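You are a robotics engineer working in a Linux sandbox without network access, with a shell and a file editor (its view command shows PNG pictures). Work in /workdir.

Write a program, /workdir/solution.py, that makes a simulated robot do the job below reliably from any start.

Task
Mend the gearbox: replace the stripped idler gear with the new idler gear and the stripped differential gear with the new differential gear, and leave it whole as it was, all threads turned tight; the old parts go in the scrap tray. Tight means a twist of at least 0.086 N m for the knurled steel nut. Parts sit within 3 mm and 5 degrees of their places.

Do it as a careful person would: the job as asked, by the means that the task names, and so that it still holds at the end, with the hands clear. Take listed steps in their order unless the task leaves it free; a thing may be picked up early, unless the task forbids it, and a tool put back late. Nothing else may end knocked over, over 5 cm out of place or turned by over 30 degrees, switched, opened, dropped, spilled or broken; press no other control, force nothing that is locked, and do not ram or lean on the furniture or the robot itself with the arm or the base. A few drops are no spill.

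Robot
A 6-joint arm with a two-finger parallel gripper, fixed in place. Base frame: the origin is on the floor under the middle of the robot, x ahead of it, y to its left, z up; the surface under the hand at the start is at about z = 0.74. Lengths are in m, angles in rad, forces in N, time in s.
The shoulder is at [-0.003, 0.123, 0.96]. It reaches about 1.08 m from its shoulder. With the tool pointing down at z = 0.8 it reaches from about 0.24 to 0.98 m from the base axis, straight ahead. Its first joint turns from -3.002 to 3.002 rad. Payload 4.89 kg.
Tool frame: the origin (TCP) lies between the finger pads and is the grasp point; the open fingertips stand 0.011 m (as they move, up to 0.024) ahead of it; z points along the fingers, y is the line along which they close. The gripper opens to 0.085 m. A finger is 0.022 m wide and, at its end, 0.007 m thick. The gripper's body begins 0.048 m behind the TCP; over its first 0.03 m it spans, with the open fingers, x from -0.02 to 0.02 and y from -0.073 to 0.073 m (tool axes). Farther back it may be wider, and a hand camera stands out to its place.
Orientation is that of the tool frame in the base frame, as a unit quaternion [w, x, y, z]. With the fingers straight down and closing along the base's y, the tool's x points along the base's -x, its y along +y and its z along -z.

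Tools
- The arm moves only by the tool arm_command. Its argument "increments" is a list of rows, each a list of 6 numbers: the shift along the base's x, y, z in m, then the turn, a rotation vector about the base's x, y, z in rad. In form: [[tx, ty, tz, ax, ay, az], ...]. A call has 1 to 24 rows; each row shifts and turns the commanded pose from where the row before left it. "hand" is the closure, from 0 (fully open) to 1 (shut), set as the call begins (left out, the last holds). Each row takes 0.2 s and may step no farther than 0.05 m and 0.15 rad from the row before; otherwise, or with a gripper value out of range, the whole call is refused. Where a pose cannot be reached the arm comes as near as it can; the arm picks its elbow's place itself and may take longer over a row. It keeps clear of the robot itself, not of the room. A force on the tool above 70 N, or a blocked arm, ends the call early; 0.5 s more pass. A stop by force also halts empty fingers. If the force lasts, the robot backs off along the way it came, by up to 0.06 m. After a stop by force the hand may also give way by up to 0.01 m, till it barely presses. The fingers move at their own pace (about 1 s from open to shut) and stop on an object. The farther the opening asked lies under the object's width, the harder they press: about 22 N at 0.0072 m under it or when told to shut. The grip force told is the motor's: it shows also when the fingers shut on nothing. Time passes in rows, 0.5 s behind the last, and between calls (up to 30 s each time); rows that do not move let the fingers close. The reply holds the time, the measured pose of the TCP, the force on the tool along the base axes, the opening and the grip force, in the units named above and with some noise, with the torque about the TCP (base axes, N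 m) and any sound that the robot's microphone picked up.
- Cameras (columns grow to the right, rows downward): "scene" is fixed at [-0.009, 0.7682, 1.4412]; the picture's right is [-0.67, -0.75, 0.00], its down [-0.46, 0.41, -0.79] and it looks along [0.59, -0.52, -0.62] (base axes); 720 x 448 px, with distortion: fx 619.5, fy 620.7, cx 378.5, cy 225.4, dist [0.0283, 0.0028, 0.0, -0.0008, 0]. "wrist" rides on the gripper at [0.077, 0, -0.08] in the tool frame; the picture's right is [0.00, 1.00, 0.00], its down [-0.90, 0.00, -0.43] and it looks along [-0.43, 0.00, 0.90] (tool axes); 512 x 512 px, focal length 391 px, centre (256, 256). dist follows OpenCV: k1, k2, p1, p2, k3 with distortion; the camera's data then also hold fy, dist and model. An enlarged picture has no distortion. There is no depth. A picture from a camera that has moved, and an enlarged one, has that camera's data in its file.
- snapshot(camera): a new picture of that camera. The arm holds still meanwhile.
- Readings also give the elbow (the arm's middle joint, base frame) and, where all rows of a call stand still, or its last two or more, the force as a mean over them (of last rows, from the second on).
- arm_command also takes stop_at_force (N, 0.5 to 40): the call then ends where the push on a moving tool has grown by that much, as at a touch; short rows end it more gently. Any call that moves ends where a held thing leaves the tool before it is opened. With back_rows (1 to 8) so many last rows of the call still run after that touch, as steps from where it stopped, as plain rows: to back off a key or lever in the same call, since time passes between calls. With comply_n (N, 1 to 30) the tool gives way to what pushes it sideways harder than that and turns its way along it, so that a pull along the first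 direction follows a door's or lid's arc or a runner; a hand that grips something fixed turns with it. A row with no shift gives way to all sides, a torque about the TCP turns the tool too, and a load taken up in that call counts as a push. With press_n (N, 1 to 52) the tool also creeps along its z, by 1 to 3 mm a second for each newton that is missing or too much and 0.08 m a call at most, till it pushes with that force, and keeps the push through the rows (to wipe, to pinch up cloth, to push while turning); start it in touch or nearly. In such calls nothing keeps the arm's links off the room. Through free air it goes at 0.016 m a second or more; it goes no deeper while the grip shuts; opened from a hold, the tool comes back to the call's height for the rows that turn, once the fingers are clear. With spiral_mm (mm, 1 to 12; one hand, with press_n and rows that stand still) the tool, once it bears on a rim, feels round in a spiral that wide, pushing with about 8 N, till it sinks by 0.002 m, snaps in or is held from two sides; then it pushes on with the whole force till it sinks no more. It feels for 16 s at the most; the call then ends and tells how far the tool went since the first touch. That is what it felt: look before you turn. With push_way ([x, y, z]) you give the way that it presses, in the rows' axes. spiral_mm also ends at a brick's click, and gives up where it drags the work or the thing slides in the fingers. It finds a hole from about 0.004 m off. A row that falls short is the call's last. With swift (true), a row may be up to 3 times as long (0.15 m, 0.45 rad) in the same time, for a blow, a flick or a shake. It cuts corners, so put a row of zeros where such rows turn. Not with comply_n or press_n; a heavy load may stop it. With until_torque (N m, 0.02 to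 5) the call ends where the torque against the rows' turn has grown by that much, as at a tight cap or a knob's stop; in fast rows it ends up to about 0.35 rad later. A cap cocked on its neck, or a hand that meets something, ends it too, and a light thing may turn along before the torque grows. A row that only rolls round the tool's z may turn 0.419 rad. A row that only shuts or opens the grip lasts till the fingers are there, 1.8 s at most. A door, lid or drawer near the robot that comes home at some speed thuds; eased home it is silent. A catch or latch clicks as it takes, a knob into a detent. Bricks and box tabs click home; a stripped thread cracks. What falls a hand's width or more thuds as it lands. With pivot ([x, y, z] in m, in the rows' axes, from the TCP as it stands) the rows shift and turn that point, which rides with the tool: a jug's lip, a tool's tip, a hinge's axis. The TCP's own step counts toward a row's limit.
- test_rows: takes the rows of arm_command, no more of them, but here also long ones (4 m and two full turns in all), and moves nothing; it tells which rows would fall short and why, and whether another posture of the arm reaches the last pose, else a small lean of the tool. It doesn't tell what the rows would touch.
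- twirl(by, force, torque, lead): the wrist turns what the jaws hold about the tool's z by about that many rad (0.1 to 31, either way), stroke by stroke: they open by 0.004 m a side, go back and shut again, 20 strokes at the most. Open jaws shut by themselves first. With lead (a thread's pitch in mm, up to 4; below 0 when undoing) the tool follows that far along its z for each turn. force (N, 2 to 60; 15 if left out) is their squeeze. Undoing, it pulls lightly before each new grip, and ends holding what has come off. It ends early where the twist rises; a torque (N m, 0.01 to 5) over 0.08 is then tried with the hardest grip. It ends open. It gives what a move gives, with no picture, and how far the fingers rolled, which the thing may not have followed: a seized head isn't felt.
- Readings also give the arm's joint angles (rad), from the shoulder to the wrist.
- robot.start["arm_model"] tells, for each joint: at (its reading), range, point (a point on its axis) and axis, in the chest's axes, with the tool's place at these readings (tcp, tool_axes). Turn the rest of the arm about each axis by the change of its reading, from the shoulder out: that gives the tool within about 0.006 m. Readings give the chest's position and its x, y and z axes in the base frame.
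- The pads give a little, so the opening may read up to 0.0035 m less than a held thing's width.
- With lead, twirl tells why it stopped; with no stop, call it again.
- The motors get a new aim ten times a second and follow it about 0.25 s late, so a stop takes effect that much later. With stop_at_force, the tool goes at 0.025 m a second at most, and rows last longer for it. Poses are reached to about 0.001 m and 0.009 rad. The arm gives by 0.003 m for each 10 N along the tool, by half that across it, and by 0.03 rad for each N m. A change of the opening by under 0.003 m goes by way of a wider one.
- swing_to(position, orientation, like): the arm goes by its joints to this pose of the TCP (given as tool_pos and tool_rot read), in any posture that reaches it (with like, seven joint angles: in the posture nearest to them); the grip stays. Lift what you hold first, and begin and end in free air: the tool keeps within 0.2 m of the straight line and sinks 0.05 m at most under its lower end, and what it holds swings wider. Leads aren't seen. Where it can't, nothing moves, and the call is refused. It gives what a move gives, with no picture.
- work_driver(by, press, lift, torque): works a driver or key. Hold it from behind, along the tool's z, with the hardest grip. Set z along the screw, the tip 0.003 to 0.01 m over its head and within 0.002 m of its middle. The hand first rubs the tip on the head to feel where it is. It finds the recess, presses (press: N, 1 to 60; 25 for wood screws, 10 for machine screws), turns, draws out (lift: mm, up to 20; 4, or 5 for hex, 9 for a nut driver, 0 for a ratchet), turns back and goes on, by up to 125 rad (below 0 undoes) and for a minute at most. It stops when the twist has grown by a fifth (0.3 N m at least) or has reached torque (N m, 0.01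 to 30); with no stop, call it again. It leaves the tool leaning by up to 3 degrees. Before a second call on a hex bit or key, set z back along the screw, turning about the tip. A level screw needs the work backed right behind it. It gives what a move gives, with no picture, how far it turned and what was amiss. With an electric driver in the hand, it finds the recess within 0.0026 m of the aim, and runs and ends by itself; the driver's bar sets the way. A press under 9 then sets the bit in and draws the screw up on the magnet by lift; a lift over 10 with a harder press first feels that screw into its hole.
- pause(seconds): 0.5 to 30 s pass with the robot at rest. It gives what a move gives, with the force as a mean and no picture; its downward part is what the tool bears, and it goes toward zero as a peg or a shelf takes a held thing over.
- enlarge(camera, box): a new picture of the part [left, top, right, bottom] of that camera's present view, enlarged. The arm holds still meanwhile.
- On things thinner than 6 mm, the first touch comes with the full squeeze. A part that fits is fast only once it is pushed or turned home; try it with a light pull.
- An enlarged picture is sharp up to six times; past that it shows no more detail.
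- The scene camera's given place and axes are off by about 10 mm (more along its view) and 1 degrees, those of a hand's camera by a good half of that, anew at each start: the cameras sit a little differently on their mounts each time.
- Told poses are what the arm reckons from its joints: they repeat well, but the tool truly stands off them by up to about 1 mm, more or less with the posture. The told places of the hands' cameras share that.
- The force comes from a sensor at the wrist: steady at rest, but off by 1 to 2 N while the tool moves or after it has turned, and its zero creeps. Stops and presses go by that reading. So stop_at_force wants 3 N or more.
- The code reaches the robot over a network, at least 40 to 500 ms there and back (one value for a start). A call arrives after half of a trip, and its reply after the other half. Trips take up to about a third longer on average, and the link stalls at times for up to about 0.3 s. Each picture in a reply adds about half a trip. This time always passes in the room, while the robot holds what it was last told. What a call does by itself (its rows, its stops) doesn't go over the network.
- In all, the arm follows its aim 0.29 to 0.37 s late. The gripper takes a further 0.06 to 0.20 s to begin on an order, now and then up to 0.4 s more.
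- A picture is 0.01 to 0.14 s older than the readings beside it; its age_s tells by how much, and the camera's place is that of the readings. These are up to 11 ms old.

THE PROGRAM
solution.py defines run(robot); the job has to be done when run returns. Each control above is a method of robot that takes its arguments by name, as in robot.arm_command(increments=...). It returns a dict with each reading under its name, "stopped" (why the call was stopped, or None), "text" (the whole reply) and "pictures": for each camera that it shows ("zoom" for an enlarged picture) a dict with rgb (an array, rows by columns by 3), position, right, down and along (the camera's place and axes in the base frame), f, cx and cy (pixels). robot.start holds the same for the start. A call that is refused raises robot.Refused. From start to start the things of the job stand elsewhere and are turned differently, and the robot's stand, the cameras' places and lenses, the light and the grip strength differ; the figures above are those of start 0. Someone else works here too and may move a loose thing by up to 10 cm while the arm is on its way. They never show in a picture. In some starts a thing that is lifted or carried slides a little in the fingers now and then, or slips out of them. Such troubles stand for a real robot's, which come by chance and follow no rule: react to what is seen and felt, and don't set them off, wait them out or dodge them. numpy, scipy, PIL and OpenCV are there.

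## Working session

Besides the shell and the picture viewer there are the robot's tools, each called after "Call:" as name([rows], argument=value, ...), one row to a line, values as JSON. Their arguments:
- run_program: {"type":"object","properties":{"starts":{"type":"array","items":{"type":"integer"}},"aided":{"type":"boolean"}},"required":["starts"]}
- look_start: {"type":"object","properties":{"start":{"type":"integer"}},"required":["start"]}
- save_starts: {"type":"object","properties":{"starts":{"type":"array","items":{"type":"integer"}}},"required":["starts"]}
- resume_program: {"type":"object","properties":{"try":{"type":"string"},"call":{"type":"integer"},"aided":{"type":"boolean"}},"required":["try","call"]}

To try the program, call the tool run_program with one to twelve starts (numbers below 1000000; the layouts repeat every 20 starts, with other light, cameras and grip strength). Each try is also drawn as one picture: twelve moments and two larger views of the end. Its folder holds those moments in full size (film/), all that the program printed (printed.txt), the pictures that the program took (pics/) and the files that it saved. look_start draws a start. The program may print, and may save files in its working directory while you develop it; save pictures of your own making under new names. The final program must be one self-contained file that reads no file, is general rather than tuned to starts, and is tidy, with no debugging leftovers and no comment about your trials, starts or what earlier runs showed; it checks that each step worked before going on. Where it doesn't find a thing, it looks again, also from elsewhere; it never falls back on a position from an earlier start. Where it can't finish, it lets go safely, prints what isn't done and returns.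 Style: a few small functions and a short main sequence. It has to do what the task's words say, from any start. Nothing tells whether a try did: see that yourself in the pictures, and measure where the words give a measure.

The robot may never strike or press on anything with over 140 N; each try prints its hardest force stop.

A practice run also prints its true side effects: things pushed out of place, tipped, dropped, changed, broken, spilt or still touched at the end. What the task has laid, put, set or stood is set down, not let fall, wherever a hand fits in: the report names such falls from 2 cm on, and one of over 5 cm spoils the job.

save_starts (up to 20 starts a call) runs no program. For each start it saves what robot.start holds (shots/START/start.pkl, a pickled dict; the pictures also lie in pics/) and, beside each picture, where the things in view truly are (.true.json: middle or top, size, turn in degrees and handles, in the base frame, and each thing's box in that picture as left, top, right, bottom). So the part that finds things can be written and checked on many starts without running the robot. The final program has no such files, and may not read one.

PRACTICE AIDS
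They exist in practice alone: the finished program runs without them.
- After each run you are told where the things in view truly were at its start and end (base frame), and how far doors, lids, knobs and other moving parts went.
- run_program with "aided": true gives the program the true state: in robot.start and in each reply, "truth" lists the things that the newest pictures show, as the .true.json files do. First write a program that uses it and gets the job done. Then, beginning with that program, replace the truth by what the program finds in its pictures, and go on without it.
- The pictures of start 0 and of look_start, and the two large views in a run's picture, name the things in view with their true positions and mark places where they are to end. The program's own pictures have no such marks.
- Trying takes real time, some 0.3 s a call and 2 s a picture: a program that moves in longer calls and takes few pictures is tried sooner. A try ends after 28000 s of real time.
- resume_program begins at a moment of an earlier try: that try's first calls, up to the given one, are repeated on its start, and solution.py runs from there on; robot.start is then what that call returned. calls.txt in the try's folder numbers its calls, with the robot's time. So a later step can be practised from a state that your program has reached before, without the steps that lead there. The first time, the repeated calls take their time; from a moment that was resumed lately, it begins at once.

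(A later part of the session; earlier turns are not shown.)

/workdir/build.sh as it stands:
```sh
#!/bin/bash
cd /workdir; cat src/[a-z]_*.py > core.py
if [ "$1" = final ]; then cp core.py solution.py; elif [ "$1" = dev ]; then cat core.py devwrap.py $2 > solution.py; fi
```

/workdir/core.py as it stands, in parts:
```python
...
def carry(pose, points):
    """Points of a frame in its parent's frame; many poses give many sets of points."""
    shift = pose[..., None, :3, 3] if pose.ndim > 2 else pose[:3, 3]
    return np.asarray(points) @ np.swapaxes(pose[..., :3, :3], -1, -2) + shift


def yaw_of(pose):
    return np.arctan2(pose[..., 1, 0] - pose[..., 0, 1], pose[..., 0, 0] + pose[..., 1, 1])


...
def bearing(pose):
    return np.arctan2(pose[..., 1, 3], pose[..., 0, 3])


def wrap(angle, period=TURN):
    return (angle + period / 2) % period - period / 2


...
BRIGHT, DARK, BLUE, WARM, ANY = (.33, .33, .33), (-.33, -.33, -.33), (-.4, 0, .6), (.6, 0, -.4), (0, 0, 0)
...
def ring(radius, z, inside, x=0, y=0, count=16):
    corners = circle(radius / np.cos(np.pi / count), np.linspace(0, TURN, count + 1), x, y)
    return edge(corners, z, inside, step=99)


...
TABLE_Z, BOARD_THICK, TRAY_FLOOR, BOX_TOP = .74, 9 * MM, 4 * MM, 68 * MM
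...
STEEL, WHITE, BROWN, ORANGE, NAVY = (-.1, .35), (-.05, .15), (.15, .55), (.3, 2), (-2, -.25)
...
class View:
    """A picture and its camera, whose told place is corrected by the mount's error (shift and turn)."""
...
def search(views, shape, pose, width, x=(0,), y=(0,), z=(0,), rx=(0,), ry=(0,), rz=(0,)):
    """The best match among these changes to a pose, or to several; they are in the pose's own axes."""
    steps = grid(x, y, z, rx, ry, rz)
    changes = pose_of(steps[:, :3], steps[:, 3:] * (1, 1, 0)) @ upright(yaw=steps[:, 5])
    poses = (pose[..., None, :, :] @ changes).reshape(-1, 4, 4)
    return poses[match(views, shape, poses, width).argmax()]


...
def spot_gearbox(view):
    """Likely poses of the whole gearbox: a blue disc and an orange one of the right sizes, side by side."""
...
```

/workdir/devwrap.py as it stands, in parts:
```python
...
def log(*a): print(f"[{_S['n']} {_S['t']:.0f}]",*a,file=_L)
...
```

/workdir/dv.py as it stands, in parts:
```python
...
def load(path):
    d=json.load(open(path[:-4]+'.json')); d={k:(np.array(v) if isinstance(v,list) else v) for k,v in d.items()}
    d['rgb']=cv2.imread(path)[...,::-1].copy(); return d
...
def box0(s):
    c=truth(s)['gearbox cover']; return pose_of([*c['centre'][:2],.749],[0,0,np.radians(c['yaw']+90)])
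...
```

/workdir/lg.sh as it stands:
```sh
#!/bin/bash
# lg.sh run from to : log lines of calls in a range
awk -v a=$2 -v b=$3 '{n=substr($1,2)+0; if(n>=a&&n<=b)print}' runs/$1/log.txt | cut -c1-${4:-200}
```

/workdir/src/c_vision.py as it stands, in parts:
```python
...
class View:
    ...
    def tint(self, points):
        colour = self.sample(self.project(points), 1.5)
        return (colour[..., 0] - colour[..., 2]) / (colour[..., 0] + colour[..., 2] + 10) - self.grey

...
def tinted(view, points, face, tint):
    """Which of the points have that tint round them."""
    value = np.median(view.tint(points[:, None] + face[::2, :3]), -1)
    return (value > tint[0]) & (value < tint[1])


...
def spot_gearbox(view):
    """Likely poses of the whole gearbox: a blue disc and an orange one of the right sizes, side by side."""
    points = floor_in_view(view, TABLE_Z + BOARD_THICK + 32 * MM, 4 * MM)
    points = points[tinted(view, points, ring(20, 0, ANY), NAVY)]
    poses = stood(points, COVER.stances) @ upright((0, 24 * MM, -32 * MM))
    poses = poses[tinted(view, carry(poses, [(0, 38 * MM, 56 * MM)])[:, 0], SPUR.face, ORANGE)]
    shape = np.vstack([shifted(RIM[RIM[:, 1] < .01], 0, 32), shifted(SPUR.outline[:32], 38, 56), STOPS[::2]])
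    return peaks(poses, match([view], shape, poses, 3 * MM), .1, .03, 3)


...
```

```bash
cd /workdir && ./lg.sh 020_start24 66 190 200 | grep -v '  \. ' | cut -c1-170 | head -70
```

```text
[71 150] > lay_down
[73 155] TROUBLE the hand was stopped: stopped in row 10: the held thing left the tool; the commanded pose is now the measured one
[73 155] > recover
[75 158] > find spur gear's nut
[81 165]  FIT NUT spur gear's nut [78, 81] 0.28 (206.5 633.6 791.0 y-6.6 l27.9) moved (-11.8 7.0 21.3 y8.2 l27.9)  12.3s
[81 165]  FIT NUT.upsets[0] spur gear's nut [78, 81] 0.25 (206.3 633.6 790.6 y-6.6 l24.0) moved (-12.0 7.0 20.9 y8.2 l24.0)  12.3s
[81 165]  FIT NUT.upsets[1] spur gear's nut [78, 81] 0.19 (224.4 636.1 761.8 y133.6 l2.6) moved (4.9 14.0 -7.9 y148.4 l2.6)  12.3s
[90 190]  FIT NUT.upsets[1] spur gear's nut [87, 90] 0.76 (202.2 660.0 798.6 y149.5 l1.7) moved (0.3 8.4 17.9 y-0.5 l1.7)  10.2s
[90 190]  FIT NUT spur gear's nut [87, 90] 0.21 (201.1 659.0 795.8 y149.6 l10.7) moved (0.8 9.8 15.1 y-0.4 l10.7)  10.2s
[90 190]  FIT NUT.upsets[0] spur gear's nut [87, 90] 0.19 (201.6 659.8 792.7 y149.1 l23.1) moved (0.8 8.9 12.0 y-0.9 l23.1)  10.2s
[96 206]  FIT NUT.upsets[0] spur gear's nut [93, 96] 0.42 (143.2 607.7 773.9 y41.8 l57.3) moved (16.8 -0.1 13.2 y-3.2 l57.3)  12.6s
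[96 206]  FIT NUT spur gear's nut [93, 96] 0.42 (143.6 607.7 773.4 y42.1 l57.3) moved (17.0 -0.3 12.7 y-2.9 l57.3)  12.6s
[96 206]  FIT NUT.upsets[1] spur gear's nut [93, 96] 0.35 (122.1 594.1 773.4 y45.7 l3.5) moved (-7.8 5.3 12.7 y0.7 l3.5)  12.6s
[96 206]  OFFSET spur gear's nut (-62.8 -78.1 -42.8 y-3.2 l57.3)
[96 206] > pick_up spur gear's nut
[104 232] TROUBLE the spur gear's nut is not in the hand
[104 232] > recover
[106 237] > find spur gear's nut
[115 248]  FIT NUT spur gear's nut [112, 115] 0.26 (159.7 611.2 753.9 y38.1 l46.9) moved (19.6 -7.6 -6.8 y-3.7 l46.9)  11.9s
[115 248]  FIT NUT.upsets[0] spur gear's nut [112, 115] 0.26 (159.7 611.2 753.9 y38.2 l46.8) moved (19.6 -7.6 -6.8 y-3.6 l46.8)  11.9s
[115 248]  FIT NUT.upsets[1] spur gear's nut [112, 115] 0.23 (129.3 606.6 740.0 y-141.2 l0.2) moved (-6.2 9.3 -20.7 y177.0 l0.2)  11.9s
[124 272]  FIT NUT.upsets[1] spur gear's nut [121, 124] 0.31 (114.9 602.2 769.9 y43.3 l2.7) moved (-4.4 -3.3 9.2 y-1.7 l2.7)  11.9s
[124 272]  FIT NUT spur gear's nut [121, 124] 0.23 (113.1 617.6 743.3 y46.0 l19.1) moved (5.2 8.8 -17.4 y1.0 l19.1)  11.9s
[124 272]  FIT NUT.upsets[0] spur gear's nut [121, 124] 0.19 (112.3 614.7 749.4 y46.1 l17.4) moved (2.6 7.4 -11.3 y1.1 l17.4)  11.9s
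[130 290]  FIT NUT spur gear's nut [127, 130] 0.48 (205.8 633.5 793.6 y44.9 l1.0) moved (-18.7 2.5 12.9 y-0.1 l1.0)  13.0s
[130 290]  FIT NUT.upsets[0] spur gear's nut [127, 130] 0.47 (205.8 633.5 793.7 y44.9 l1.7) moved (-18.8 2.5 13.0 y-0.1 l1.7)  13.0s
[130 290]  FIT NUT.upsets[1] spur gear's nut [127, 130] 0.13 (205.9 632.4 788.6 y-35.8 l1.2) moved (-19.4 1.7 7.9 y-80.8 l1.2)  13.0s
[136 308]  FIT NUT spur gear's nut [133, 136] 0.55 (205.9 633.6 793.1 y14.9 l0.3) moved (-3.5 2.4 -7.6 y-0.1 l0.3)  12.4s
[136 308]  FIT NUT.upsets[0] spur gear's nut [133, 136] 0.53 (205.9 633.7 793.1 y15.1 l0.4) moved (-3.5 2.4 -7.6 y0.1 l0.4)  12.4s
[136 308]  FIT NUT.upsets[1] spur gear's nut [133, 136] 0.18 (206.1 636.3 795.0 y-50.3 l0.1) moved (-2.6 4.9 -5.7 y-65.3 l0.1)  12.4s
[142 325]  FIT NUT.upsets[1] spur gear's nut [139, 142] 0.33 (137.6 585.3 757.3 y44.6 l2.9) moved (-0.3 8.3 -3.4 y-0.4 l2.9)  12.3s
[142 325]  FIT NUT.upsets[0] spur gear's nut [139, 142] 0.23 (141.8 584.2 752.0 y44.9 l21.8) moved (1.9 4.5 -8.7 y-0.1 l21.8)  12.3s
[142 325]  FIT NUT spur gear's nut [139, 142] 0.22 (140.4 585.5 753.9 y45.4 l17.7) moved (1.9 6.5 -6.8 y0.4 l17.7)  12.3s
[148 342]  FIT NUT.upsets[0] spur gear's nut [145, 148] 0.18 (124.6 601.9 749.9 y45.8 l26.0) moved (2.3 -10.4 -10.8 y0.8 l26.0)  13.0s
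[148 342]  FIT NUT spur gear's nut [145, 148] 0.17 (114.9 618.6 749.1 y44.9 l16.5) moved (7.3 8.3 -11.6 y-0.1 l16.5)  13.0s
[148 342]  FIT NUT.upsets[1] spur gear's nut [145, 148] 0.17 (118.8 611.1 755.0 y45.0 l0.8) moved (4.7 0.2 -5.7 y-0.0 l0.8)  13.0s
[155 367]  FIT NUT.upsets[1] spur gear's nut [152, 155] 0.21 (123.4 606.6 754.1 y-137.3 l0.4) moved (4.7 -6.2 -6.6 y177.7 l0.4)  14.4s
[155 367]  FIT NUT.upsets[0] spur gear's nut [152, 155] 0.19 (124.6 601.2 749.7 y45.7 l8.7) moved (1.8 -10.9 -11.0 y0.7 l8.7)  14.4s
[155 367]  FIT NUT spur gear's nut [152, 155] 0.16 (125.6 600.9 753.1 y43.3 l29.9) moved (2.2 -11.8 -7.6 y-1.7 l29.9)  14.4s
[164 396]  FIT NUT.upsets[1] spur gear's nut [161, 164] 0.69 (202.1 659.6 799.0 y149.3 l1.8) moved (-5.1 -4.2 -1.7 y-0.7 l1.8)  8.0s
[164 396]  FIT NUT.upsets[0] spur gear's nut [161, 164] 0.21 (202.2 659.3 792.5 y149.7 l14.6) moved (-5.4 -4.0 -8.2 y-0.3 l14.6)  8.0s
[164 396]  FIT NUT spur gear's nut [161, 164] 0.18 (202.0 659.7 792.2 y149.6 l19.1) moved (-5.0 -4.3 -8.5 y-0.4 l19.1)  8.0s
[170 410]  FIT NUT.upsets[1] spur gear's nut [167, 170] 0.14 (72.5 850.8 759.2 y139.0 l0.4) moved (1.1 2.8 -1.5 y139.0 l0.4)  5.1s
[170 410]  FIT NUT spur gear's nut [167, 170] 0.13 (58.4 853.2 774.8 y1.1 l37.6) moved (-13.0 5.2 14.1 y1.1 l37.6)  5.1s
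[170 410]  FIT NUT.upsets[0] spur gear's nut [167, 170] 0.11 (59.6 853.5 776.6 y1.0 l44.6) moved (-11.7 5.5 15.9 y1.0 l44.6)  5.1s
[176 422]  FIT NUT.upsets[1] spur gear's nut [173, 176] 0.75 (202.2 659.7 798.8 y149.5 l1.7) moved (5.4 7.2 18.1 y-0.5 l1.7)  9.1s
[176 422]  FIT NUT.upsets[0] spur gear's nut [173, 176] 0.24 (224.1 660.1 790.3 y148.4 l55.5) moved (-13.4 -4.2 9.6 y-1.6 l55.5)  9.1s
[176 422]  FIT NUT spur gear's nut [173, 176] 0.24 (224.2 660.2 789.9 y148.7 l55.2) moved (-13.4 -4.3 9.2 y-1.3 l55.2)  9.1s
[176 422]  OFFSET spur gear's nut (15.9 -82.9 -18.0 y104.5 l0.0)
[176 422] > pick_up spur gear's nut
[181 442] TROUBLE the hand was stopped: stopped in row 7: the force on the tool changed by as much as was asked; the commanded pose now lies on the row's line, as far alo
[181 442] > recover
[183 446] > find spur gear's nut
[189 453]  FIT NUT.upsets[1] spur gear's nut [186, 189] 0.74 (202.1 659.8 799.0 y149.3 l1.7) moved (0.1 0.3 0.3 y-0.2 l1.7)  3.7s
```

```bash
cd /workdir && ./lg.sh 020_start24 176 200 200 | grep -v 'FIT NUT.upsets.0\|FIT NUT ' | cut -c1-150; echo ...;  ./lg.sh 020_start24 200 450 200 | grep -v '  \. \|FIT' | cut -c1-150; ./lg.sh 020_start24 200 450 200 | grep 'FIT' | awk '{for(i=1;i<=NF;i++) if($i ~ /^0\.[0-9][0-9]$/){if($i>.38)print; break}}' | cut -c1-120
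```

```text
[176 422]  FIT NUT.upsets[1] spur gear's nut [173, 176] 0.75 (202.2 659.7 798.8 y149.5 l1.7) moved (5.4 7.2 18.1 y-0.5 l1.7)  9.1s
[176 422]  OFFSET spur gear's nut (15.9 -82.9 -18.0 y104.5 l0.0)
[176 422] > pick_up spur gear's nut
[178 436]   . 20 {'hand': 0.65} (202.8 660.0 848.5 y149.3 l0.3) F [-0.9, 2.2, 1.5] Tz 0.02 gap 0.03 0.1  
[179 438]   . 5 {'stop_at_force': 6} (202.3 659.7 831.3 y149.7 l0.2) F [0.0, -0.3, 0.2] Tz 0.0 gap 0.03 0.1  
[180 439]   . 3 {'stop_at_force': 6} (202.4 659.9 826.5 y149.7 l0.2) F [-0.1, 0.1, -0.1] Tz 0.0 gap 0.03 0.1  
[181 442]   . 8 {'stop_at_force': 4} (202.7 659.9 816.3 y149.3 l0.2) F [0.2, -0.4, 0.2] Tz -0.01 gap 0.03 0.0 STOP stopped in row 7: the force on the 
[181 442] TROUBLE the hand was stopped: stopped in row 7: the force on the tool changed by as much as was asked; the commanded pose now lies on the ro
[181 442] > recover
[182 443]   . 1 {'hand': 0.58} (202.7 660.0 816.3 y149.3 l0.2) F [0.2, -0.2, -0.2] Tz -0.01 gap 0.0361 0.0  
[183 446]   . 10 {'stop_at_force': 10} (202.5 660.0 858.6 y149.3 l0.2) F [0.0, 0.9, -0.7] Tz -0.03 gap 0.0361 0.0  
[183 446] > find spur gear's nut
[185 449]   . 10 {'hand': 0.0} (202.0 659.8 878.5 y85.1 l0.2) F [0.3, -1.2, -1.5] Tz -0.04 gap 0.0847 0.1  
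[188 453]   . 12 {'hand': 0.0} (202.1 660.1 878.5 y5.0 l0.2) F [1.2, -4.6, -3.2] Tz -0.06 gap 0.0847 0.1  
[189 453]  FIT NUT.upsets[1] spur gear's nut [186, 189] 0.74 (202.1 659.8 799.0 y149.3 l1.7) moved (0.1 0.3 0.3 y-0.2 l1.7)  3.7s
[191 459]   . 7 {'hand': 0.0} (81.5 673.7 998.7 y44.9 l0.5) F [0.7, -2.5, -2.0] Tz -0.04 gap 0.0847 0.0  
[194 465]   . 7 {'hand': 0.0} (45.5 872.6 848.9 y4.9 l0.2) F [1.6, -4.6, -2.9] Tz -0.04 gap 0.0847 0.0  
[197 469]   . 12 {'hand': 0.0} (45.8 872.6 849.2 y85.1 l0.2) F [0.4, -1.5, -1.1] Tz -0.04 gap 0.0847 0.0  
[198 469]  FIT NUT.upsets[1] spur gear's nut [195, 198] 0.20 (51.8 869.4 758.9 y-136.3 l0.3) moved (-6.9 -2.1 -7.8 y88.7 l0.3)  4.3s
[200 476]   . 8 {'hand': 0.0} (127.2 598.2 849.3 y85.1 l0.4) F [0.2, -0.7, -1.3] Tz -0.03 gap 0.0847 0.0  
...
[410 884] TROUBLE the spur gear's nut was not found
[410 884] > recover
[411 891] > find spur gear's nut
[417 897]  OFFSET spur gear's nut (16.1 -82.8 -18.2 y104.5 l0.0)
[417 897] > pick_up spur gear's nut
[424 920] TROUBLE the hand was stopped: stopped in row 6: the force on the tool changed by as much as was asked; the commanded pose now lies on the ro
[424 920] > recover
[426 924] > find spur gear's nut
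[432 932]  OFFSET spur gear's nut (15.8 -83.0 -18.3 y104.4 l0.0)
[432 932] > pick_up spur gear's nut
[442 954] > lay_down
[447 963] > let_go
[448 964] > find spur gear's nut
[417 897]  FIT NUT.upsets[1] spur gear's nut [414, 417] 0.73 (202.3 660.0 798.4 y149.3 l1.8) moved (0.1 -0.0 -0.3 y-0.2 
[432 932]  FIT NUT.upsets[1] spur gear's nut [429, 432] 0.72 (202.3 659.7 798.4 y149.3 l1.7) moved (-0.1 0.4 -0.0 y-0.2 
```

```bash
cd /workdir && ./lg.sh 020_start31 316 440 200 | grep -v 'FIT' | cut -c1-130 | head -60; for s in 22 30; do grep -B12 -A22 'not in the hand' runs/020_start$s/log.txt | grep -v 'upsets' | cut -c1-150; done
```

```text
[316 566] > lay_down
[317 567]   . 3 {} (235.9 -645.0 851.9 y-4.6 l0.1) F [0.0, 0.0, -1.0] Tz 0.02 gap 0.0272 26.3  
[318 569]   . 4 {} (314.5 -665.1 851.7 y-3.1 l0.3) F [-0.5, 0.2, -0.3] Tz 0.01 gap 0.0265 0.2  
[319 570]   . 7 {} (346.3 -672.8 844.1 y-2.5 l0.2) F [0.1, -0.1, -0.8] Tz 0.0 gap 0.0 19.4 STOP stopped in row 4: the held thing l
[319 570] TROUBLE the hand was stopped: stopped in row 4: the held thing left the tool; the commanded pose is now the measured one
[319 570] > recover
[320 571]   . 1 {'hand': 0.93} (342.9 -673.0 844.4 y-2.6 l0.3) F [0.3, 0.0, -0.1] Tz 0.03 gap 0.006 0.0  
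[321 573]   . 4 {'stop_at_force': 10} (342.8 -672.9 858.5 y-2.6 l0.3) F [-0.5, -0.7, -0.5] Tz -0.02 gap 0.006 0.1  
[321 573] > find_tray
[323 576]   . 12 {'hand': 0.0} (440.5 -585.1 998.3 y-90.3 l0.3) F [1.6, -0.4, -1.8] Tz -0.05 gap 0.0848 0.0  
[324 576]  TRAY (56.0 210.7 0.0 y0.2 l0.0)
[324 576] > find stripped idler gear
[326 578]   . 7 {'hand': 0.0} (345.4 -672.6 848.6 y-130.4 l0.3) F [3.1, 0.3, -2.0] Tz -0.04 gap 0.0848 0.1  
[329 582]   . 12 {'hand': 0.0} (345.7 -672.5 849.0 y-50.4 l0.2) F [1.2, -0.2, -1.0] Tz -0.02 gap 0.0848 0.1  
[330 582]  OFFSET stripped idler gear (13.6 87.2 -9.7 y-4.7 l20.3)
[330 582] > pick_up stripped idler gear
[332 589]   . 3 {'hand': 0.54} (323.3 -664.8 847.8 y-39.1 l6.2) F [1.1, -0.5, -1.4] Tz -0.04 gap 0.0393 0.0  
[333 592]   . 11 {'stop_at_force': 6} (323.1 -664.5 801.7 y-39.2 l6.2) F [-0.3, -0.2, -0.1] Tz 0.0 gap 0.0393 0.0  
[334 593]   . 2 {'stop_at_force': 6} (323.1 -665.6 797.2 y-39.1 l6.5) F [-0.3, 0.0, -0.1] Tz 0.01 gap 0.0393 0.0  
[335 595]   . 7 {'stop_at_force': 4} (321.9 -664.8 783.6 y-39.1 l6.3) F [0.3, 0.2, 0.5] Tz -0.02 gap 0.0393 0.1  
[336 597]   . 1 {'hand': 1.0} (321.9 -664.7 783.6 y-39.1 l6.3) F [0.2, 0.3, 0.1] Tz 0.0 gap 0.0275 25.4  
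[337 599]   . 6 {'stop_at_force': 6} (321.8 -664.4 791.7 y-39.1 l6.2) F [-0.1, -0.3, -1.1] Tz -0.01 gap 0.0275 26.1  
[338 599] > lay_down
[339 600]   . 4 {} (321.8 -664.4 853.4 y-39.1 l6.3) F [-0.2, -0.3, -0.6] Tz -0.01 gap 0.0275 25.7  
[340 603]   . 7 {} (455.8 -700.5 814.6 y-0.2 l14.3) F [-1.8, 1.2, 1.2] Tz -0.02 gap 0.0275 25.1  
[341 605]   . 6 {'stop_at_force': 6} (455.6 -700.5 792.4 y-0.3 l14.3) F [0.7, 0.2, 0.5] Tz 0.01 gap 0.0275 26.1  
[342 607]   . 13 {'stop_at_force': 3.5} (455.4 -700.5 785.1 y-0.3 l14.3) F [0.2, -0.4, 0.6] Tz 0.0 gap 0.0275 25.6 STOP stopped in
[342 607] > let_go
[343 608]   . 1 {'hand': 0.54} (455.4 -700.5 785.1 y-0.3 l14.3) F [-0.1, -0.1, -0.3] Tz -0.01 gap 0.0387 0.1  
[343 608] > find_tray
[345 609]   . 2 {} (455.3 -700.3 811.3 y-0.3 l14.3) F [0.1, 0.0, -0.6] Tz -0.01 gap 0.0387 0.0  
[346 613]   . 13 {'hand': 0.0} (440.9 -585.7 998.8 y-90.0 l0.4) F [2.4, -1.7, -2.9] Tz -0.05 gap 0.0853 0.1  
[347 613]  TRAY (56.9 210.3 0.0 y0.2 l0.0)
[347 613] > find stripped idler gear
[349 615]   . 7 {'hand': 0.0} (461.5 -700.8 849.9 y-129.9 l0.4) F [2.7, -0.9, -3.3] Tz -0.03 gap 0.0853 0.1  
[352 618]   . 12 {'hand': 0.0} (461.7 -700.8 849.8 y-50.1 l0.1) F [1.6, -0.7, -1.8] Tz -0.02 gap 0.0853 0.0  
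[353 618]  OFFSET stripped idler gear (37.1 230.3 -9.3 y35.3 l0.0)
[353 618] STEP scrap stripped differential gear
[353 618] > find_case
[354 621]   . 7 {'hand': 0.0} (221.2 -645.0 884.2 y-90.0 l0.1) F [3.0, -1.1, -3.2] Tz -0.03 gap 0.0853 0.1  
[355 621]  CASE 355 0.53 (220.6 -644.7 748.7 y-90.2 l0.0)
[357 624]   . 6 {'hand': 0.0} (196.5 -645.1 871.4 y-130.2 l0.3) F [2.9, -1.1, -3.3] Tz -0.02 gap 0.0853 0.0  
[360 627]   . 12 {'hand': 0.0} (196.5 -645.1 871.4 y-49.9 l0.2) F [2.0, -1.4, -1.6] Tz -0.04 gap 0.0853 0.1  
[361 627] > find_tray
[363 630]   . 8 {'hand': 0.0} (440.9 -585.7 999.0 y-90.1 l0.1) F [2.3, -1.3, -2.8] Tz -0.03 gap 0.0853 0.1  
[364 630]  TRAY (56.5 210.9 0.0 y0.2 l0.0)
[364 630] > pick_up stripped differential gear
[366 633]   . 12 {'hand': 0.69} (196.8 -644.8 849.6 y-2.7 l0.4) F [0.2, -0.8, -1.1] Tz -0.02 gap 0.0265 0.2  
[367 636]   . 7 {'stop_at_force': 6} (196.7 -645.3 822.9 y-2.6 l0.1) F [-0.1, 0.1, 0.1] Tz 0.01 gap 0.0265 0.0  
[368 637]   . 2 {'stop_at_force': 6} (196.6 -644.1 818.6 y-2.6 l0.1) F [0.1, -0.3, -0.2] Tz 0.02 gap 0.0265 0.1  
[369 639]   . 8 {'stop_at_force': 4} (196.4 -645.0 802.6 y-2.6 l0.1) F [0.2, 0.0, 0.4] Tz -0.01 gap 0.0265 0.1  
[370 641]   . 1 {'hand': 1.0} (196.3 -644.9 802.6 y-2.7 l0.4) F [0.0, 0.2, 0.2] Tz -0.02 gap 0.014 26.5  
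[371 643]   . 10 {'stop_at_force': 6} (196.4 -644.6 818.8 y-2.7 l0.4) F [-0.3, 0.0, -0.8] Tz -0.02 gap 0.014 25.8  
[372 643] > lay_down
[373 645]   . 3 {} (196.7 -644.9 864.7 y-2.7 l0.4) F [0.0, -0.4, -0.8] Tz 0.01 gap 0.014 26.3  
[374 647]   . 6 {} (325.4 -679.1 864.9 y-1.4 l0.6) F [-0.7, -0.1, -0.8] Tz 0.01 gap 0.014 25.7  
[375 649]   . 5 {} (411.0 -702.2 825.0 y-0.6 l0.5) F [-0.8, -0.3, -0.7] Tz 0.02 gap 0.014 26.3  
[376 651]   . 6 {'stop_at_force': 6} (410.8 -702.1 803.5 y-0.6 l0.5) F [0.6, 0.0, -0.1] Tz -0.02 gap 0.014 25.9  
[377 653]   . 13 {'stop_at_force': 3.5} (411.0 -702.4 792.7 y-0.6 l0.5) F [0.0, 0.0, 0.3] Tz 0.01 gap 0.014 25.3 STOP stopped in r
[377 653] > let_go
[545 999]  CASE 545 0.49 (544.5 368.9 749.7 y0.2 l0.0)
[545 999] > find cover's nut
[547 1002]   . 6 {'hand': 0.0} (503.9 198.6 841.6 y40.5 l0.0) F [-0.4, -0.5, 1.6] Tz -0.01 gap 0.085 0.0  
[550 1006]   . 12 {'hand': 0.0} (504.1 198.9 841.8 y-39.6 l0.2) F [-0.5, -1.8, 6.8] Tz 0.03 gap 0.085 0.1  
[551 1006]  FIT NUT cover's nut [548, 551] 0.59 (505.0 199.3 761.3 y-81.5 l0.6) moved (-0.2 0.1 0.3 y-0.0 l0.6)  0.4s
[551 1006]  OFFSET cover's nut (-40.1 -103.5 -32.4 y-81.7 l0.0)
[551 1006] > pick_up cover's nut
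[553 1011]   . 18 {'hand': 0.65} (504.2 198.8 811.1 y88.5 l0.2) F [0.0, 0.1, -0.1] Tz 0.0 gap 0.0304 0.0  
[554 1013]   . 5 {'stop_at_force': 6} (505.5 199.5 793.7 y88.4 l0.2) F [0.1, -0.1, -0.3] Tz 0.01 gap 0.0304 0.0  
[555 1014]   . 2 {'stop_at_force': 6} (504.5 199.2 789.1 y88.9 l0.4) F [-0.4, -0.4, 0.6] Tz 0.01 gap 0.0304 0.0  
[556 1016]   . 7 {'stop_at_force': 4} (505.7 199.6 775.7 y88.4 l0.4) F [-0.5, 0.4, -0.5] Tz 0.0 gap 0.0304 0.0  
[557 1018]   . 1 {'hand': 1.0} (505.7 199.6 775.7 y88.4 l0.4) F [-0.3, 0.3, -0.5] Tz -0.01 gap 0.0 23.0  
[557 1018] TROUBLE the cover's nut is not in the hand
[557 1018] > recover
[558 1020]   . 1 {'hand': 0.93} (505.6 199.6 775.7 y88.4 l0.4) F [-0.4, 0.6, -0.7] Tz -0.01 gap 0.0059 0.0  
[559 1024]   . 18 {'stop_at_force': 10} (504.9 199.3 859.0 y88.4 l0.4) F [0.5, -0.3, 0.1] Tz -0.02 gap 0.0059 0.0  
[559 1024] > find_case
[560 1027]   . 12 {'hand': 0.0} (543.7 368.8 884.3 y0.2 l0.2) F [0.0, -1.5, 4.4] Tz 0.0 gap 0.085 0.0  
[561 1027]  CASE 561 0.51 (544.5 369.0 749.7 y0.2 l0.0)
[561 1027] > find cover's nut
[563 1030]   . 6 {'hand': 0.0} (505.0 199.3 850.2 y40.6 l0.2) F [0.6, -0.6, 2.5] Tz -0.01 gap 0.085 0.1  
[566 1033]   . 12 {'hand': 0.0} (504.9 199.0 850.3 y-39.8 l0.3) F [0.2, -1.9, 7.0] Tz 0.02 gap 0.085 0.0  
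[567 1033]  FIT NUT cover's nut [564, 567] 0.06 (503.5 188.7 777.9 y-81.4 l11.4) moved (10.1 -3.7 16.2 y0.1 l11.4)  11.6s
[569 1047]   . 7 {'hand': 0.0} (504.2 198.8 909.6 y0.5 l0.3) F [0.5, -1.5, 4.2] Tz 0.01 gap 0.085 0.1  
[572 1053]   . 7 {'hand': 0.0} (489.5 117.7 849.6 y-39.9 l0.2) F [-0.5, -1.7, 6.8] Tz 0.03 gap 0.085 0.0  
[575 1057]   . 12 {'hand': 0.0} (489.7 117.9 849.9 y40.4 l0.2) F [0.4, -0.4, 2.1] Tz 0.01 gap 0.085 0.1  
[576 1057]  FIT NUT cover's nut [573, 576] 0.55 (490.3 118.9 761.3 y1.9 l3.9) moved (-0.6 0.4 -0.4 y1.9 l3.9)  11.5s
[576 1057]  OFFSET cover's nut (-55.2 -183.9 -32.4 y1.7 l0.0)
[576 1057] > pick_up cover's nut
[578 1071]   . 8 {'hand': 0.65} (489.2 118.7 810.5 y92.1 l0.5) F [0.2, -0.1, -0.1] Tz 0.0 gap 0.03 0.0  
[579 1073]   . 5 {'stop_at_force': 6} (490.7 118.4 793.8 y91.9 l0.2) F [-0.4, 0.1, -0.5] Tz -0.02 gap 0.03 0.0  
[439 837] > find cover's nut
[441 840]   . 6 {'hand': 0.0} (308.3 602.1 850.0 y85.1 l0.3) F [1.4, -0.7, 0.6] Tz 0.0 gap 0.085 0.0  
[444 844]   . 12 {'hand': 0.0} (308.0 602.1 850.0 y4.8 l0.4) F [4.7, -4.8, 1.3] Tz 0.04 gap 0.085 0.1  
[445 844]  FIT NUT cover's nut [442, 445] 0.53 (307.9 602.2 760.8 y-0.3 l0.4) moved (0.0 0.3 -0.8 y-0.3 l0.4)  0.4s
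[445 844]  OFFSET cover's nut (0.4 -176.5 -32.2 y-45.2 l0.0)
[445 844] > pick_up cover's nut
[447 849]   . 16 {'hand': 0.65} (307.8 602.0 850.0 y119.7 l0.1) F [0.8, -0.2, -0.3] Tz -0.01 gap 0.0304 0.1  
[448 851]   . 4 {'hand': 0.65} (307.8 601.6 810.4 y139.7 l0.2) F [0.2, 0.7, 0.1] Tz -0.03 gap 0.0304 0.1  
[449 853]   . 5 {'stop_at_force': 6} (307.9 602.5 793.2 y139.9 l0.1) F [0.2, -0.1, -0.5] Tz 0.01 gap 0.0304 0.1  
[450 854]   . 2 {'stop_at_force': 6} (308.0 602.7 788.4 y139.9 l0.1) F [-0.1, 0.0, 0.4] Tz -0.01 gap 0.0304 0.1  
[451 857]   . 7 {'stop_at_force': 4} (308.2 601.7 775.4 y139.4 l0.1) F [0.4, 0.4, -0.4] Tz 0.03 gap 0.0304 0.0  
[452 858]   . 1 {'hand': 1.0} (308.2 601.8 775.4 y139.4 l0.1) F [0.2, 0.3, -0.4] Tz 0.03 gap 0.0 34.8  
[452 858] TROUBLE the cover's nut is not in the hand
[452 858] > recover
[453 860]   . 1 {'hand': 0.93} (308.1 601.8 775.4 y139.4 l0.1) F [0.2, 0.3, -0.1] Tz 0.02 gap 0.0059 0.1  
[454 864]   . 18 {'stop_at_force': 10} (308.2 601.0 858.1 y139.4 l0.1) F [-0.3, 0.4, 0.0] Tz -0.03 gap 0.0059 0.0  
[454 864] > find_case
[455 868]   . 13 {'hand': 0.0} (230.2 680.0 883.9 y44.9 l0.2) F [3.0, -2.8, 0.9] Tz 0.04 gap 0.0842 0.1  
[456 868]  CASE 456 0.53 (229.8 680.5 749.0 y44.9 l0.0)
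[456 868] > find cover's nut
[458 871]   . 6 {'hand': 0.0} (308.5 601.8 849.2 y4.9 l0.4) F [4.8, -4.8, 1.4] Tz 0.05 gap 0.0842 0.2  
[461 874]   . 12 {'hand': 0.0} (308.3 601.7 849.1 y85.1 l0.3) F [1.5, -1.1, 0.1] Tz 0.01 gap 0.0842 0.2  
[462 874]  FIT NUT cover's nut [459, 462] 0.06 (302.4 609.5 751.9 y0.4 l22.9) moved (-5.5 7.4 -9.1 y0.7 l22.9)  13.0s
[464 890]   . 7 {'hand': 0.0} (308.1 601.7 908.6 y45.0 l0.3) F [3.5, -2.8, 0.4] Tz 0.02 gap 0.0842 0.1  
[467 896]   . 7 {'hand': 0.0} (356.3 626.0 849.1 y4.9 l0.5) F [5.0, -4.7, 1.7] Tz 0.06 gap 0.0842 0.0  
[470 900]   . 12 {'hand': 0.0} (356.3 626.1 849.4 y84.9 l0.5) F [1.4, -1.2, -0.3] Tz 0.02 gap 0.0842 0.0  
[471 900]  FIT NUT cover's nut [468, 471] 0.54 (356.7 624.8 761.1 y-1.8 l1.0) moved (0.3 -1.3 0.1 y-1.8 l1.0)  12.4s
[471 900]  OFFSET cover's nut (50.6 -195.0 -31.9 y-46.7 l0.0)
[471 900] > pick_up cover's nut
[473 915]   . 3 {'hand': 0.65} (356.5 624.8 849.5 y98.4 l0.5) F [0.6, -0.7, 0.1] Tz 0.0 gap 0.03 0.0  
[474 917]   . 6 {'hand': 0.65} (356.4 624.1 809.2 y138.3 l0.6) F [-0.2, -0.2, -0.6] Tz 0.0 gap 0.03 0.0  
```

Call:
save_starts(starts=[1020,1021,1022,1023,1024,1025,1026,1027,1028,1029,1030,1031,1032,1033,1034,1035,1036,1037,1038,1039])

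```text
shots/1020: start.pkl, pics/000_scene.true.json, pics/000_wrist.true.json
shots/1021: start.pkl, pics/000_scene.true.json, pics/000_wrist.true.json
shots/1022: start.pkl, pics/000_scene.true.json, pics/000_wrist.true.json
shots/1023: start.pkl, pics/000_scene.true.json, pics/000_wrist.true.json
shots/1024: start.pkl, pics/000_scene.true.json, pics/000_wrist.true.json
shots/1025: start.pkl, pics/000_scene.true.json, pics/000_wrist.true.json
shots/1026: start.pkl, pics/000_scene.true.json, pics/000_wrist.true.json
shots/1027: start.pkl, pics/000_scene.true.json, pics/000_wrist.true.json
shots/1028: start.pkl, pics/000_scene.true.json, pics/000_wrist.true.json
shots/1029: start.pkl, pics/000_scene.true.json, pics/000_wrist.true.json
shots/1030: start.pkl, pics/000_scene.true.json, pics/000_wrist.true.json
shots/1031: start.pkl, pics/000_scene.true.json, pics/000_wrist.true.json
shots/1032: start.pkl, pics/000_scene.true.json, pics/000_wrist.true.json
shots/1033: start.pkl, pics/000_scene.true.json, pics/000_wrist.true.json
shots/1034: start.pkl, pics/000_scene.true.json, pics/000_wrist.true.json
shots/1035: start.pkl, pics/000_scene.true.json, pics/000_wrist.true.json
shots/1036: start.pkl, pics/000_scene.true.json, pics/000_wrist.true.json
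shots/1037: start.pkl, pics/000_scene.true.json, pics/000_wrist.true.json
shots/1038: start.pkl, pics/000_scene.true.json, pics/000_wrist.true.json
shots/1039: start.pkl, pics/000_scene.true.json, pics/000_wrist.true.json
```

```bash
cd /workdir && cat > t33.py <<'E'
from dv import *
import time
F=[(int(d.split('/')[1]),d+'/pics/000_scene.png') for d in sorted(glob.glob('shots/*'))]+[(int(d.split('start')[1]),d+'/pics/000_scene.png') for d in sorted(glob.glob('runs/020_*'))]
for s,f in F:
    v=View(load(f)); t=time.time(); G=spot_gearbox(v); P=box0(s); E=[inv(P)@g for g in G]
    ok=bool(E) and norm(E[0][:2,3])<.05 and abs(yaw_of(E[0]))<.5
    if not ok or time.time()-t>3: print(s,f'{time.time()-t:.1f}s',[((e[:2,3]*1e3).round().tolist(),round(np.degrees(yaw_of(e)))) for e in E])
if len(sys.argv)>1:
  for s in range(20):
    st=pickle.load(open(f'shots/{s}/start.pkl','rb')); p=np.array(st['tool_pos']); P=box0(s)
    print(s,'hand r %.2f b %.2f'%(norm(p[:2]),np.arctan2(p[1],p[0])),'box r %.2f b %.2f'%(norm(P[:2,3]),bearing(P)),'yaw-bearing %.2f'%wrap(yaw_of(P)-bearing(P)),'dist %.2f'%norm(p[:2]-P[:2,3]))
print(len(F))
E
python3 t33.py 1
```

```text
8 0.2s [([26.0, -43.0], 0)]
23 0.2s []
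0 hand r 0.47 b 0.70 box r 0.63 b 0.53 yaw-bearing -0.53 dist 0.19
1 hand r 0.58 b 1.17 box r 0.61 b 0.46 yaw-bearing -0.46 dist 0.42
2 hand r 0.61 b 0.36 box r 0.66 b 0.60 yaw-bearing -0.60 dist 0.16
3 hand r 0.64 b -0.63 box r 0.70 b -1.01 yaw-bearing -0.56 dist 0.26
4 hand r 0.58 b 1.54 box r 0.70 b 1.34 yaw-bearing -0.56 dist 0.17
5 hand r 0.46 b -0.79 box r 0.74 b -0.42 yaw-bearing -0.37 dist 0.36
6 hand r 0.48 b 0.64 box r 0.62 b 0.28 yaw-bearing -0.28 dist 0.24
7 hand r 0.56 b -1.05 box r 0.67 b -1.08 yaw-bearing -0.49 dist 0.12
8 hand r 0.45 b -1.47 box r 0.72 b -1.11 yaw-bearing -0.46 dist 0.34
9 hand r 0.58 b 0.05 box r 0.63 b 0.53 yaw-bearing -0.53 dist 0.29
10 hand r 0.46 b 1.66 box r 0.72 b 1.25 yaw-bearing -0.46 dist 0.35
11 hand r 0.63 b -0.47 box r 0.68 b -1.24 yaw-bearing -0.33 dist 0.50
12 hand r 0.56 b -0.08 box r 0.65 b 0.18 yaw-bearing -0.18 dist 0.19
13 hand r 0.65 b 0.13 box r 0.72 b -1.11 yaw-bearing -0.46 dist 0.80
14 hand r 0.56 b 0.22 box r 0.65 b 0.43 yaw-bearing -0.43 dist 0.15
15 hand r 0.61 b 2.13 box r 0.70 b 1.34 yaw-bearing -0.56 dist 0.51
16 hand r 0.48 b 1.07 box r 0.72 b 1.25 yaw-bearing -0.46 dist 0.26
17 hand r 0.61 b 0.54 box r 0.61 b 0.46 yaw-bearing -0.46 dist 0.05
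18 hand r 0.60 b -1.10 box r 0.74 b -1.05 yaw-bearing -0.52 dist 0.14
19 hand r 0.51 b -0.62 box r 0.65 b -1.15 yaw-bearing -0.43 dist 0.33
72
```

```bash
cd /workdir && cat > t34.py <<'E'
from dv import *
F=[(int(d.split('/')[1]),d+'/pics/000_scene.png') for d in sorted(glob.glob('shots/*'))]+[(int(d.split('start')[1]),d+'/pics/000_scene.png') for d in sorted(glob.glob('runs/020_*'))]
D=[];A=[]
for s,f in F:
    v=View(load(f)); P=box0(s); o,a=v.told[:3,3],v.told[:3,2]; p=o+a*(TABLE_Z-o[2])/a[2]; D.append(carry(inv(P),p)[:2]); A.append(np.degrees(np.arcsin(-a[2])))
D=np.array(D); print(D.min(0),D.max(0),np.percentile(norm(D,axis=1),[50,90,100]),np.percentile(A,[0,10,50,100]))
E
python3 t34.py; python3 - <<'E'
C='/workdir/src/c_vision.py'; s=open(C).read()
s=s.replace('''    points = points[tinted(view, points, ring(20, 0, ANY), NAVY)]
''','''    points = points[np.mean(view.tint(points[:, None] + ring(20, 0, ANY)[:, :3]) < NAVY[1], -1) > .2]
''')
open(C,'w').write(s)
E
./build.sh; python3 t33.py
```

```text
[-0.0492 -0.476 ] [0.1909 0.1185] [0.1341 0.2024 0.5084] [14.6082 32.9866 42.4321 57.8844]
8 0.3s [([26.0, -43.0], 0)]
23 0.4s [([-13.0, 95.0], -172), ([-8.0, 14.0], 0)]
72
```

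```bash
cd /workdir && python3 - <<'E'
import glob,re
for f in sorted(glob.glob('runs/*/log.txt')):
    L=open(f).read().split('\n')
    for i,l in enumerate(L):
        if 'left the tool' in l and '  . ' in l:
            j=i
            while j>0 and "'hand': 1.0" not in L[j]: j-=1
            P=[]
            for k in range(j,i+1):
                m=re.search(r'^\[\d+ (\d+)\]   \. \d+ (\{.*?\}) \((\S+) (\S+) (\S+) ',L[k])
                if m: P.append((int(m[1]),*map(float,m.groups()[2:])))
            import numpy as np
            if len(P)<2: print(f,'?'); continue
            P=np.array(P); st=[x for x in L[:i] if 'STEP' in x][-1:] 
            print(f[5:-8],st and st[0].split('STEP')[1][:36],'t',P[-1,0]-P[0,0],'path',np.linalg.norm(np.diff(P[:,1:],axis=0),axis=1).sum().round(),'rise',(P[-1,3]-P[0,3]).round(),re.search(r'row \d+',l)[0],l.split()[3],l.split()[4][:18])
E
```

```text
015_start10  fit spur gear's nut t 5.0 path 37.0 rise 36.0 row 1 5 {}
015_start12  set_aside spur gear t 12.0 path 285.0 rise -29.0 row 7 7 {'stop_at_force':
015_start16  fit cover's nut t 6.0 path 163.0 rise 76.0 row 1 7 {}
015_start5  scrap stripped differential gear t 8.0 path 194.0 rise 63.0 row 6 6 {}
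015_start7  fit cover's nut t 4.0 path 36.0 rise 35.0 row 2 3 {}
015_start7  fit cover's nut t 6.0 path 82.0 rise 75.0 row 2 8 {}
018_start10  locate new differential gear t 6.0 path 75.0 rise 50.0 row 9 23 {}
018_start10  set_aside spur gear's nut t 5.0 path 76.0 rise 76.0 row 4 4 {}
019_start1  scrap stripped differential gear t 8.0 path 240.0 rise 62.0 row 8 9 {}
020_start24  set_aside spur gear's nut t 7.0 path 134.0 rise 15.0 row 10 10 {}
020_start26  set_aside cover's nut t 4.0 path 41.0 rise 40.0 row 1 7 {}
020_start26  scrap stripped differential gear t 3.0 path 16.0 rise 16.0 row 10 10 {'stop_at_force':
020_start26  fit cover t 8.0 path 210.0 rise 76.0 row 5 5 {}
020_start31  scrap stripped idler gear t 7.0 path 177.0 rise 54.0 row 4 7 {}
```

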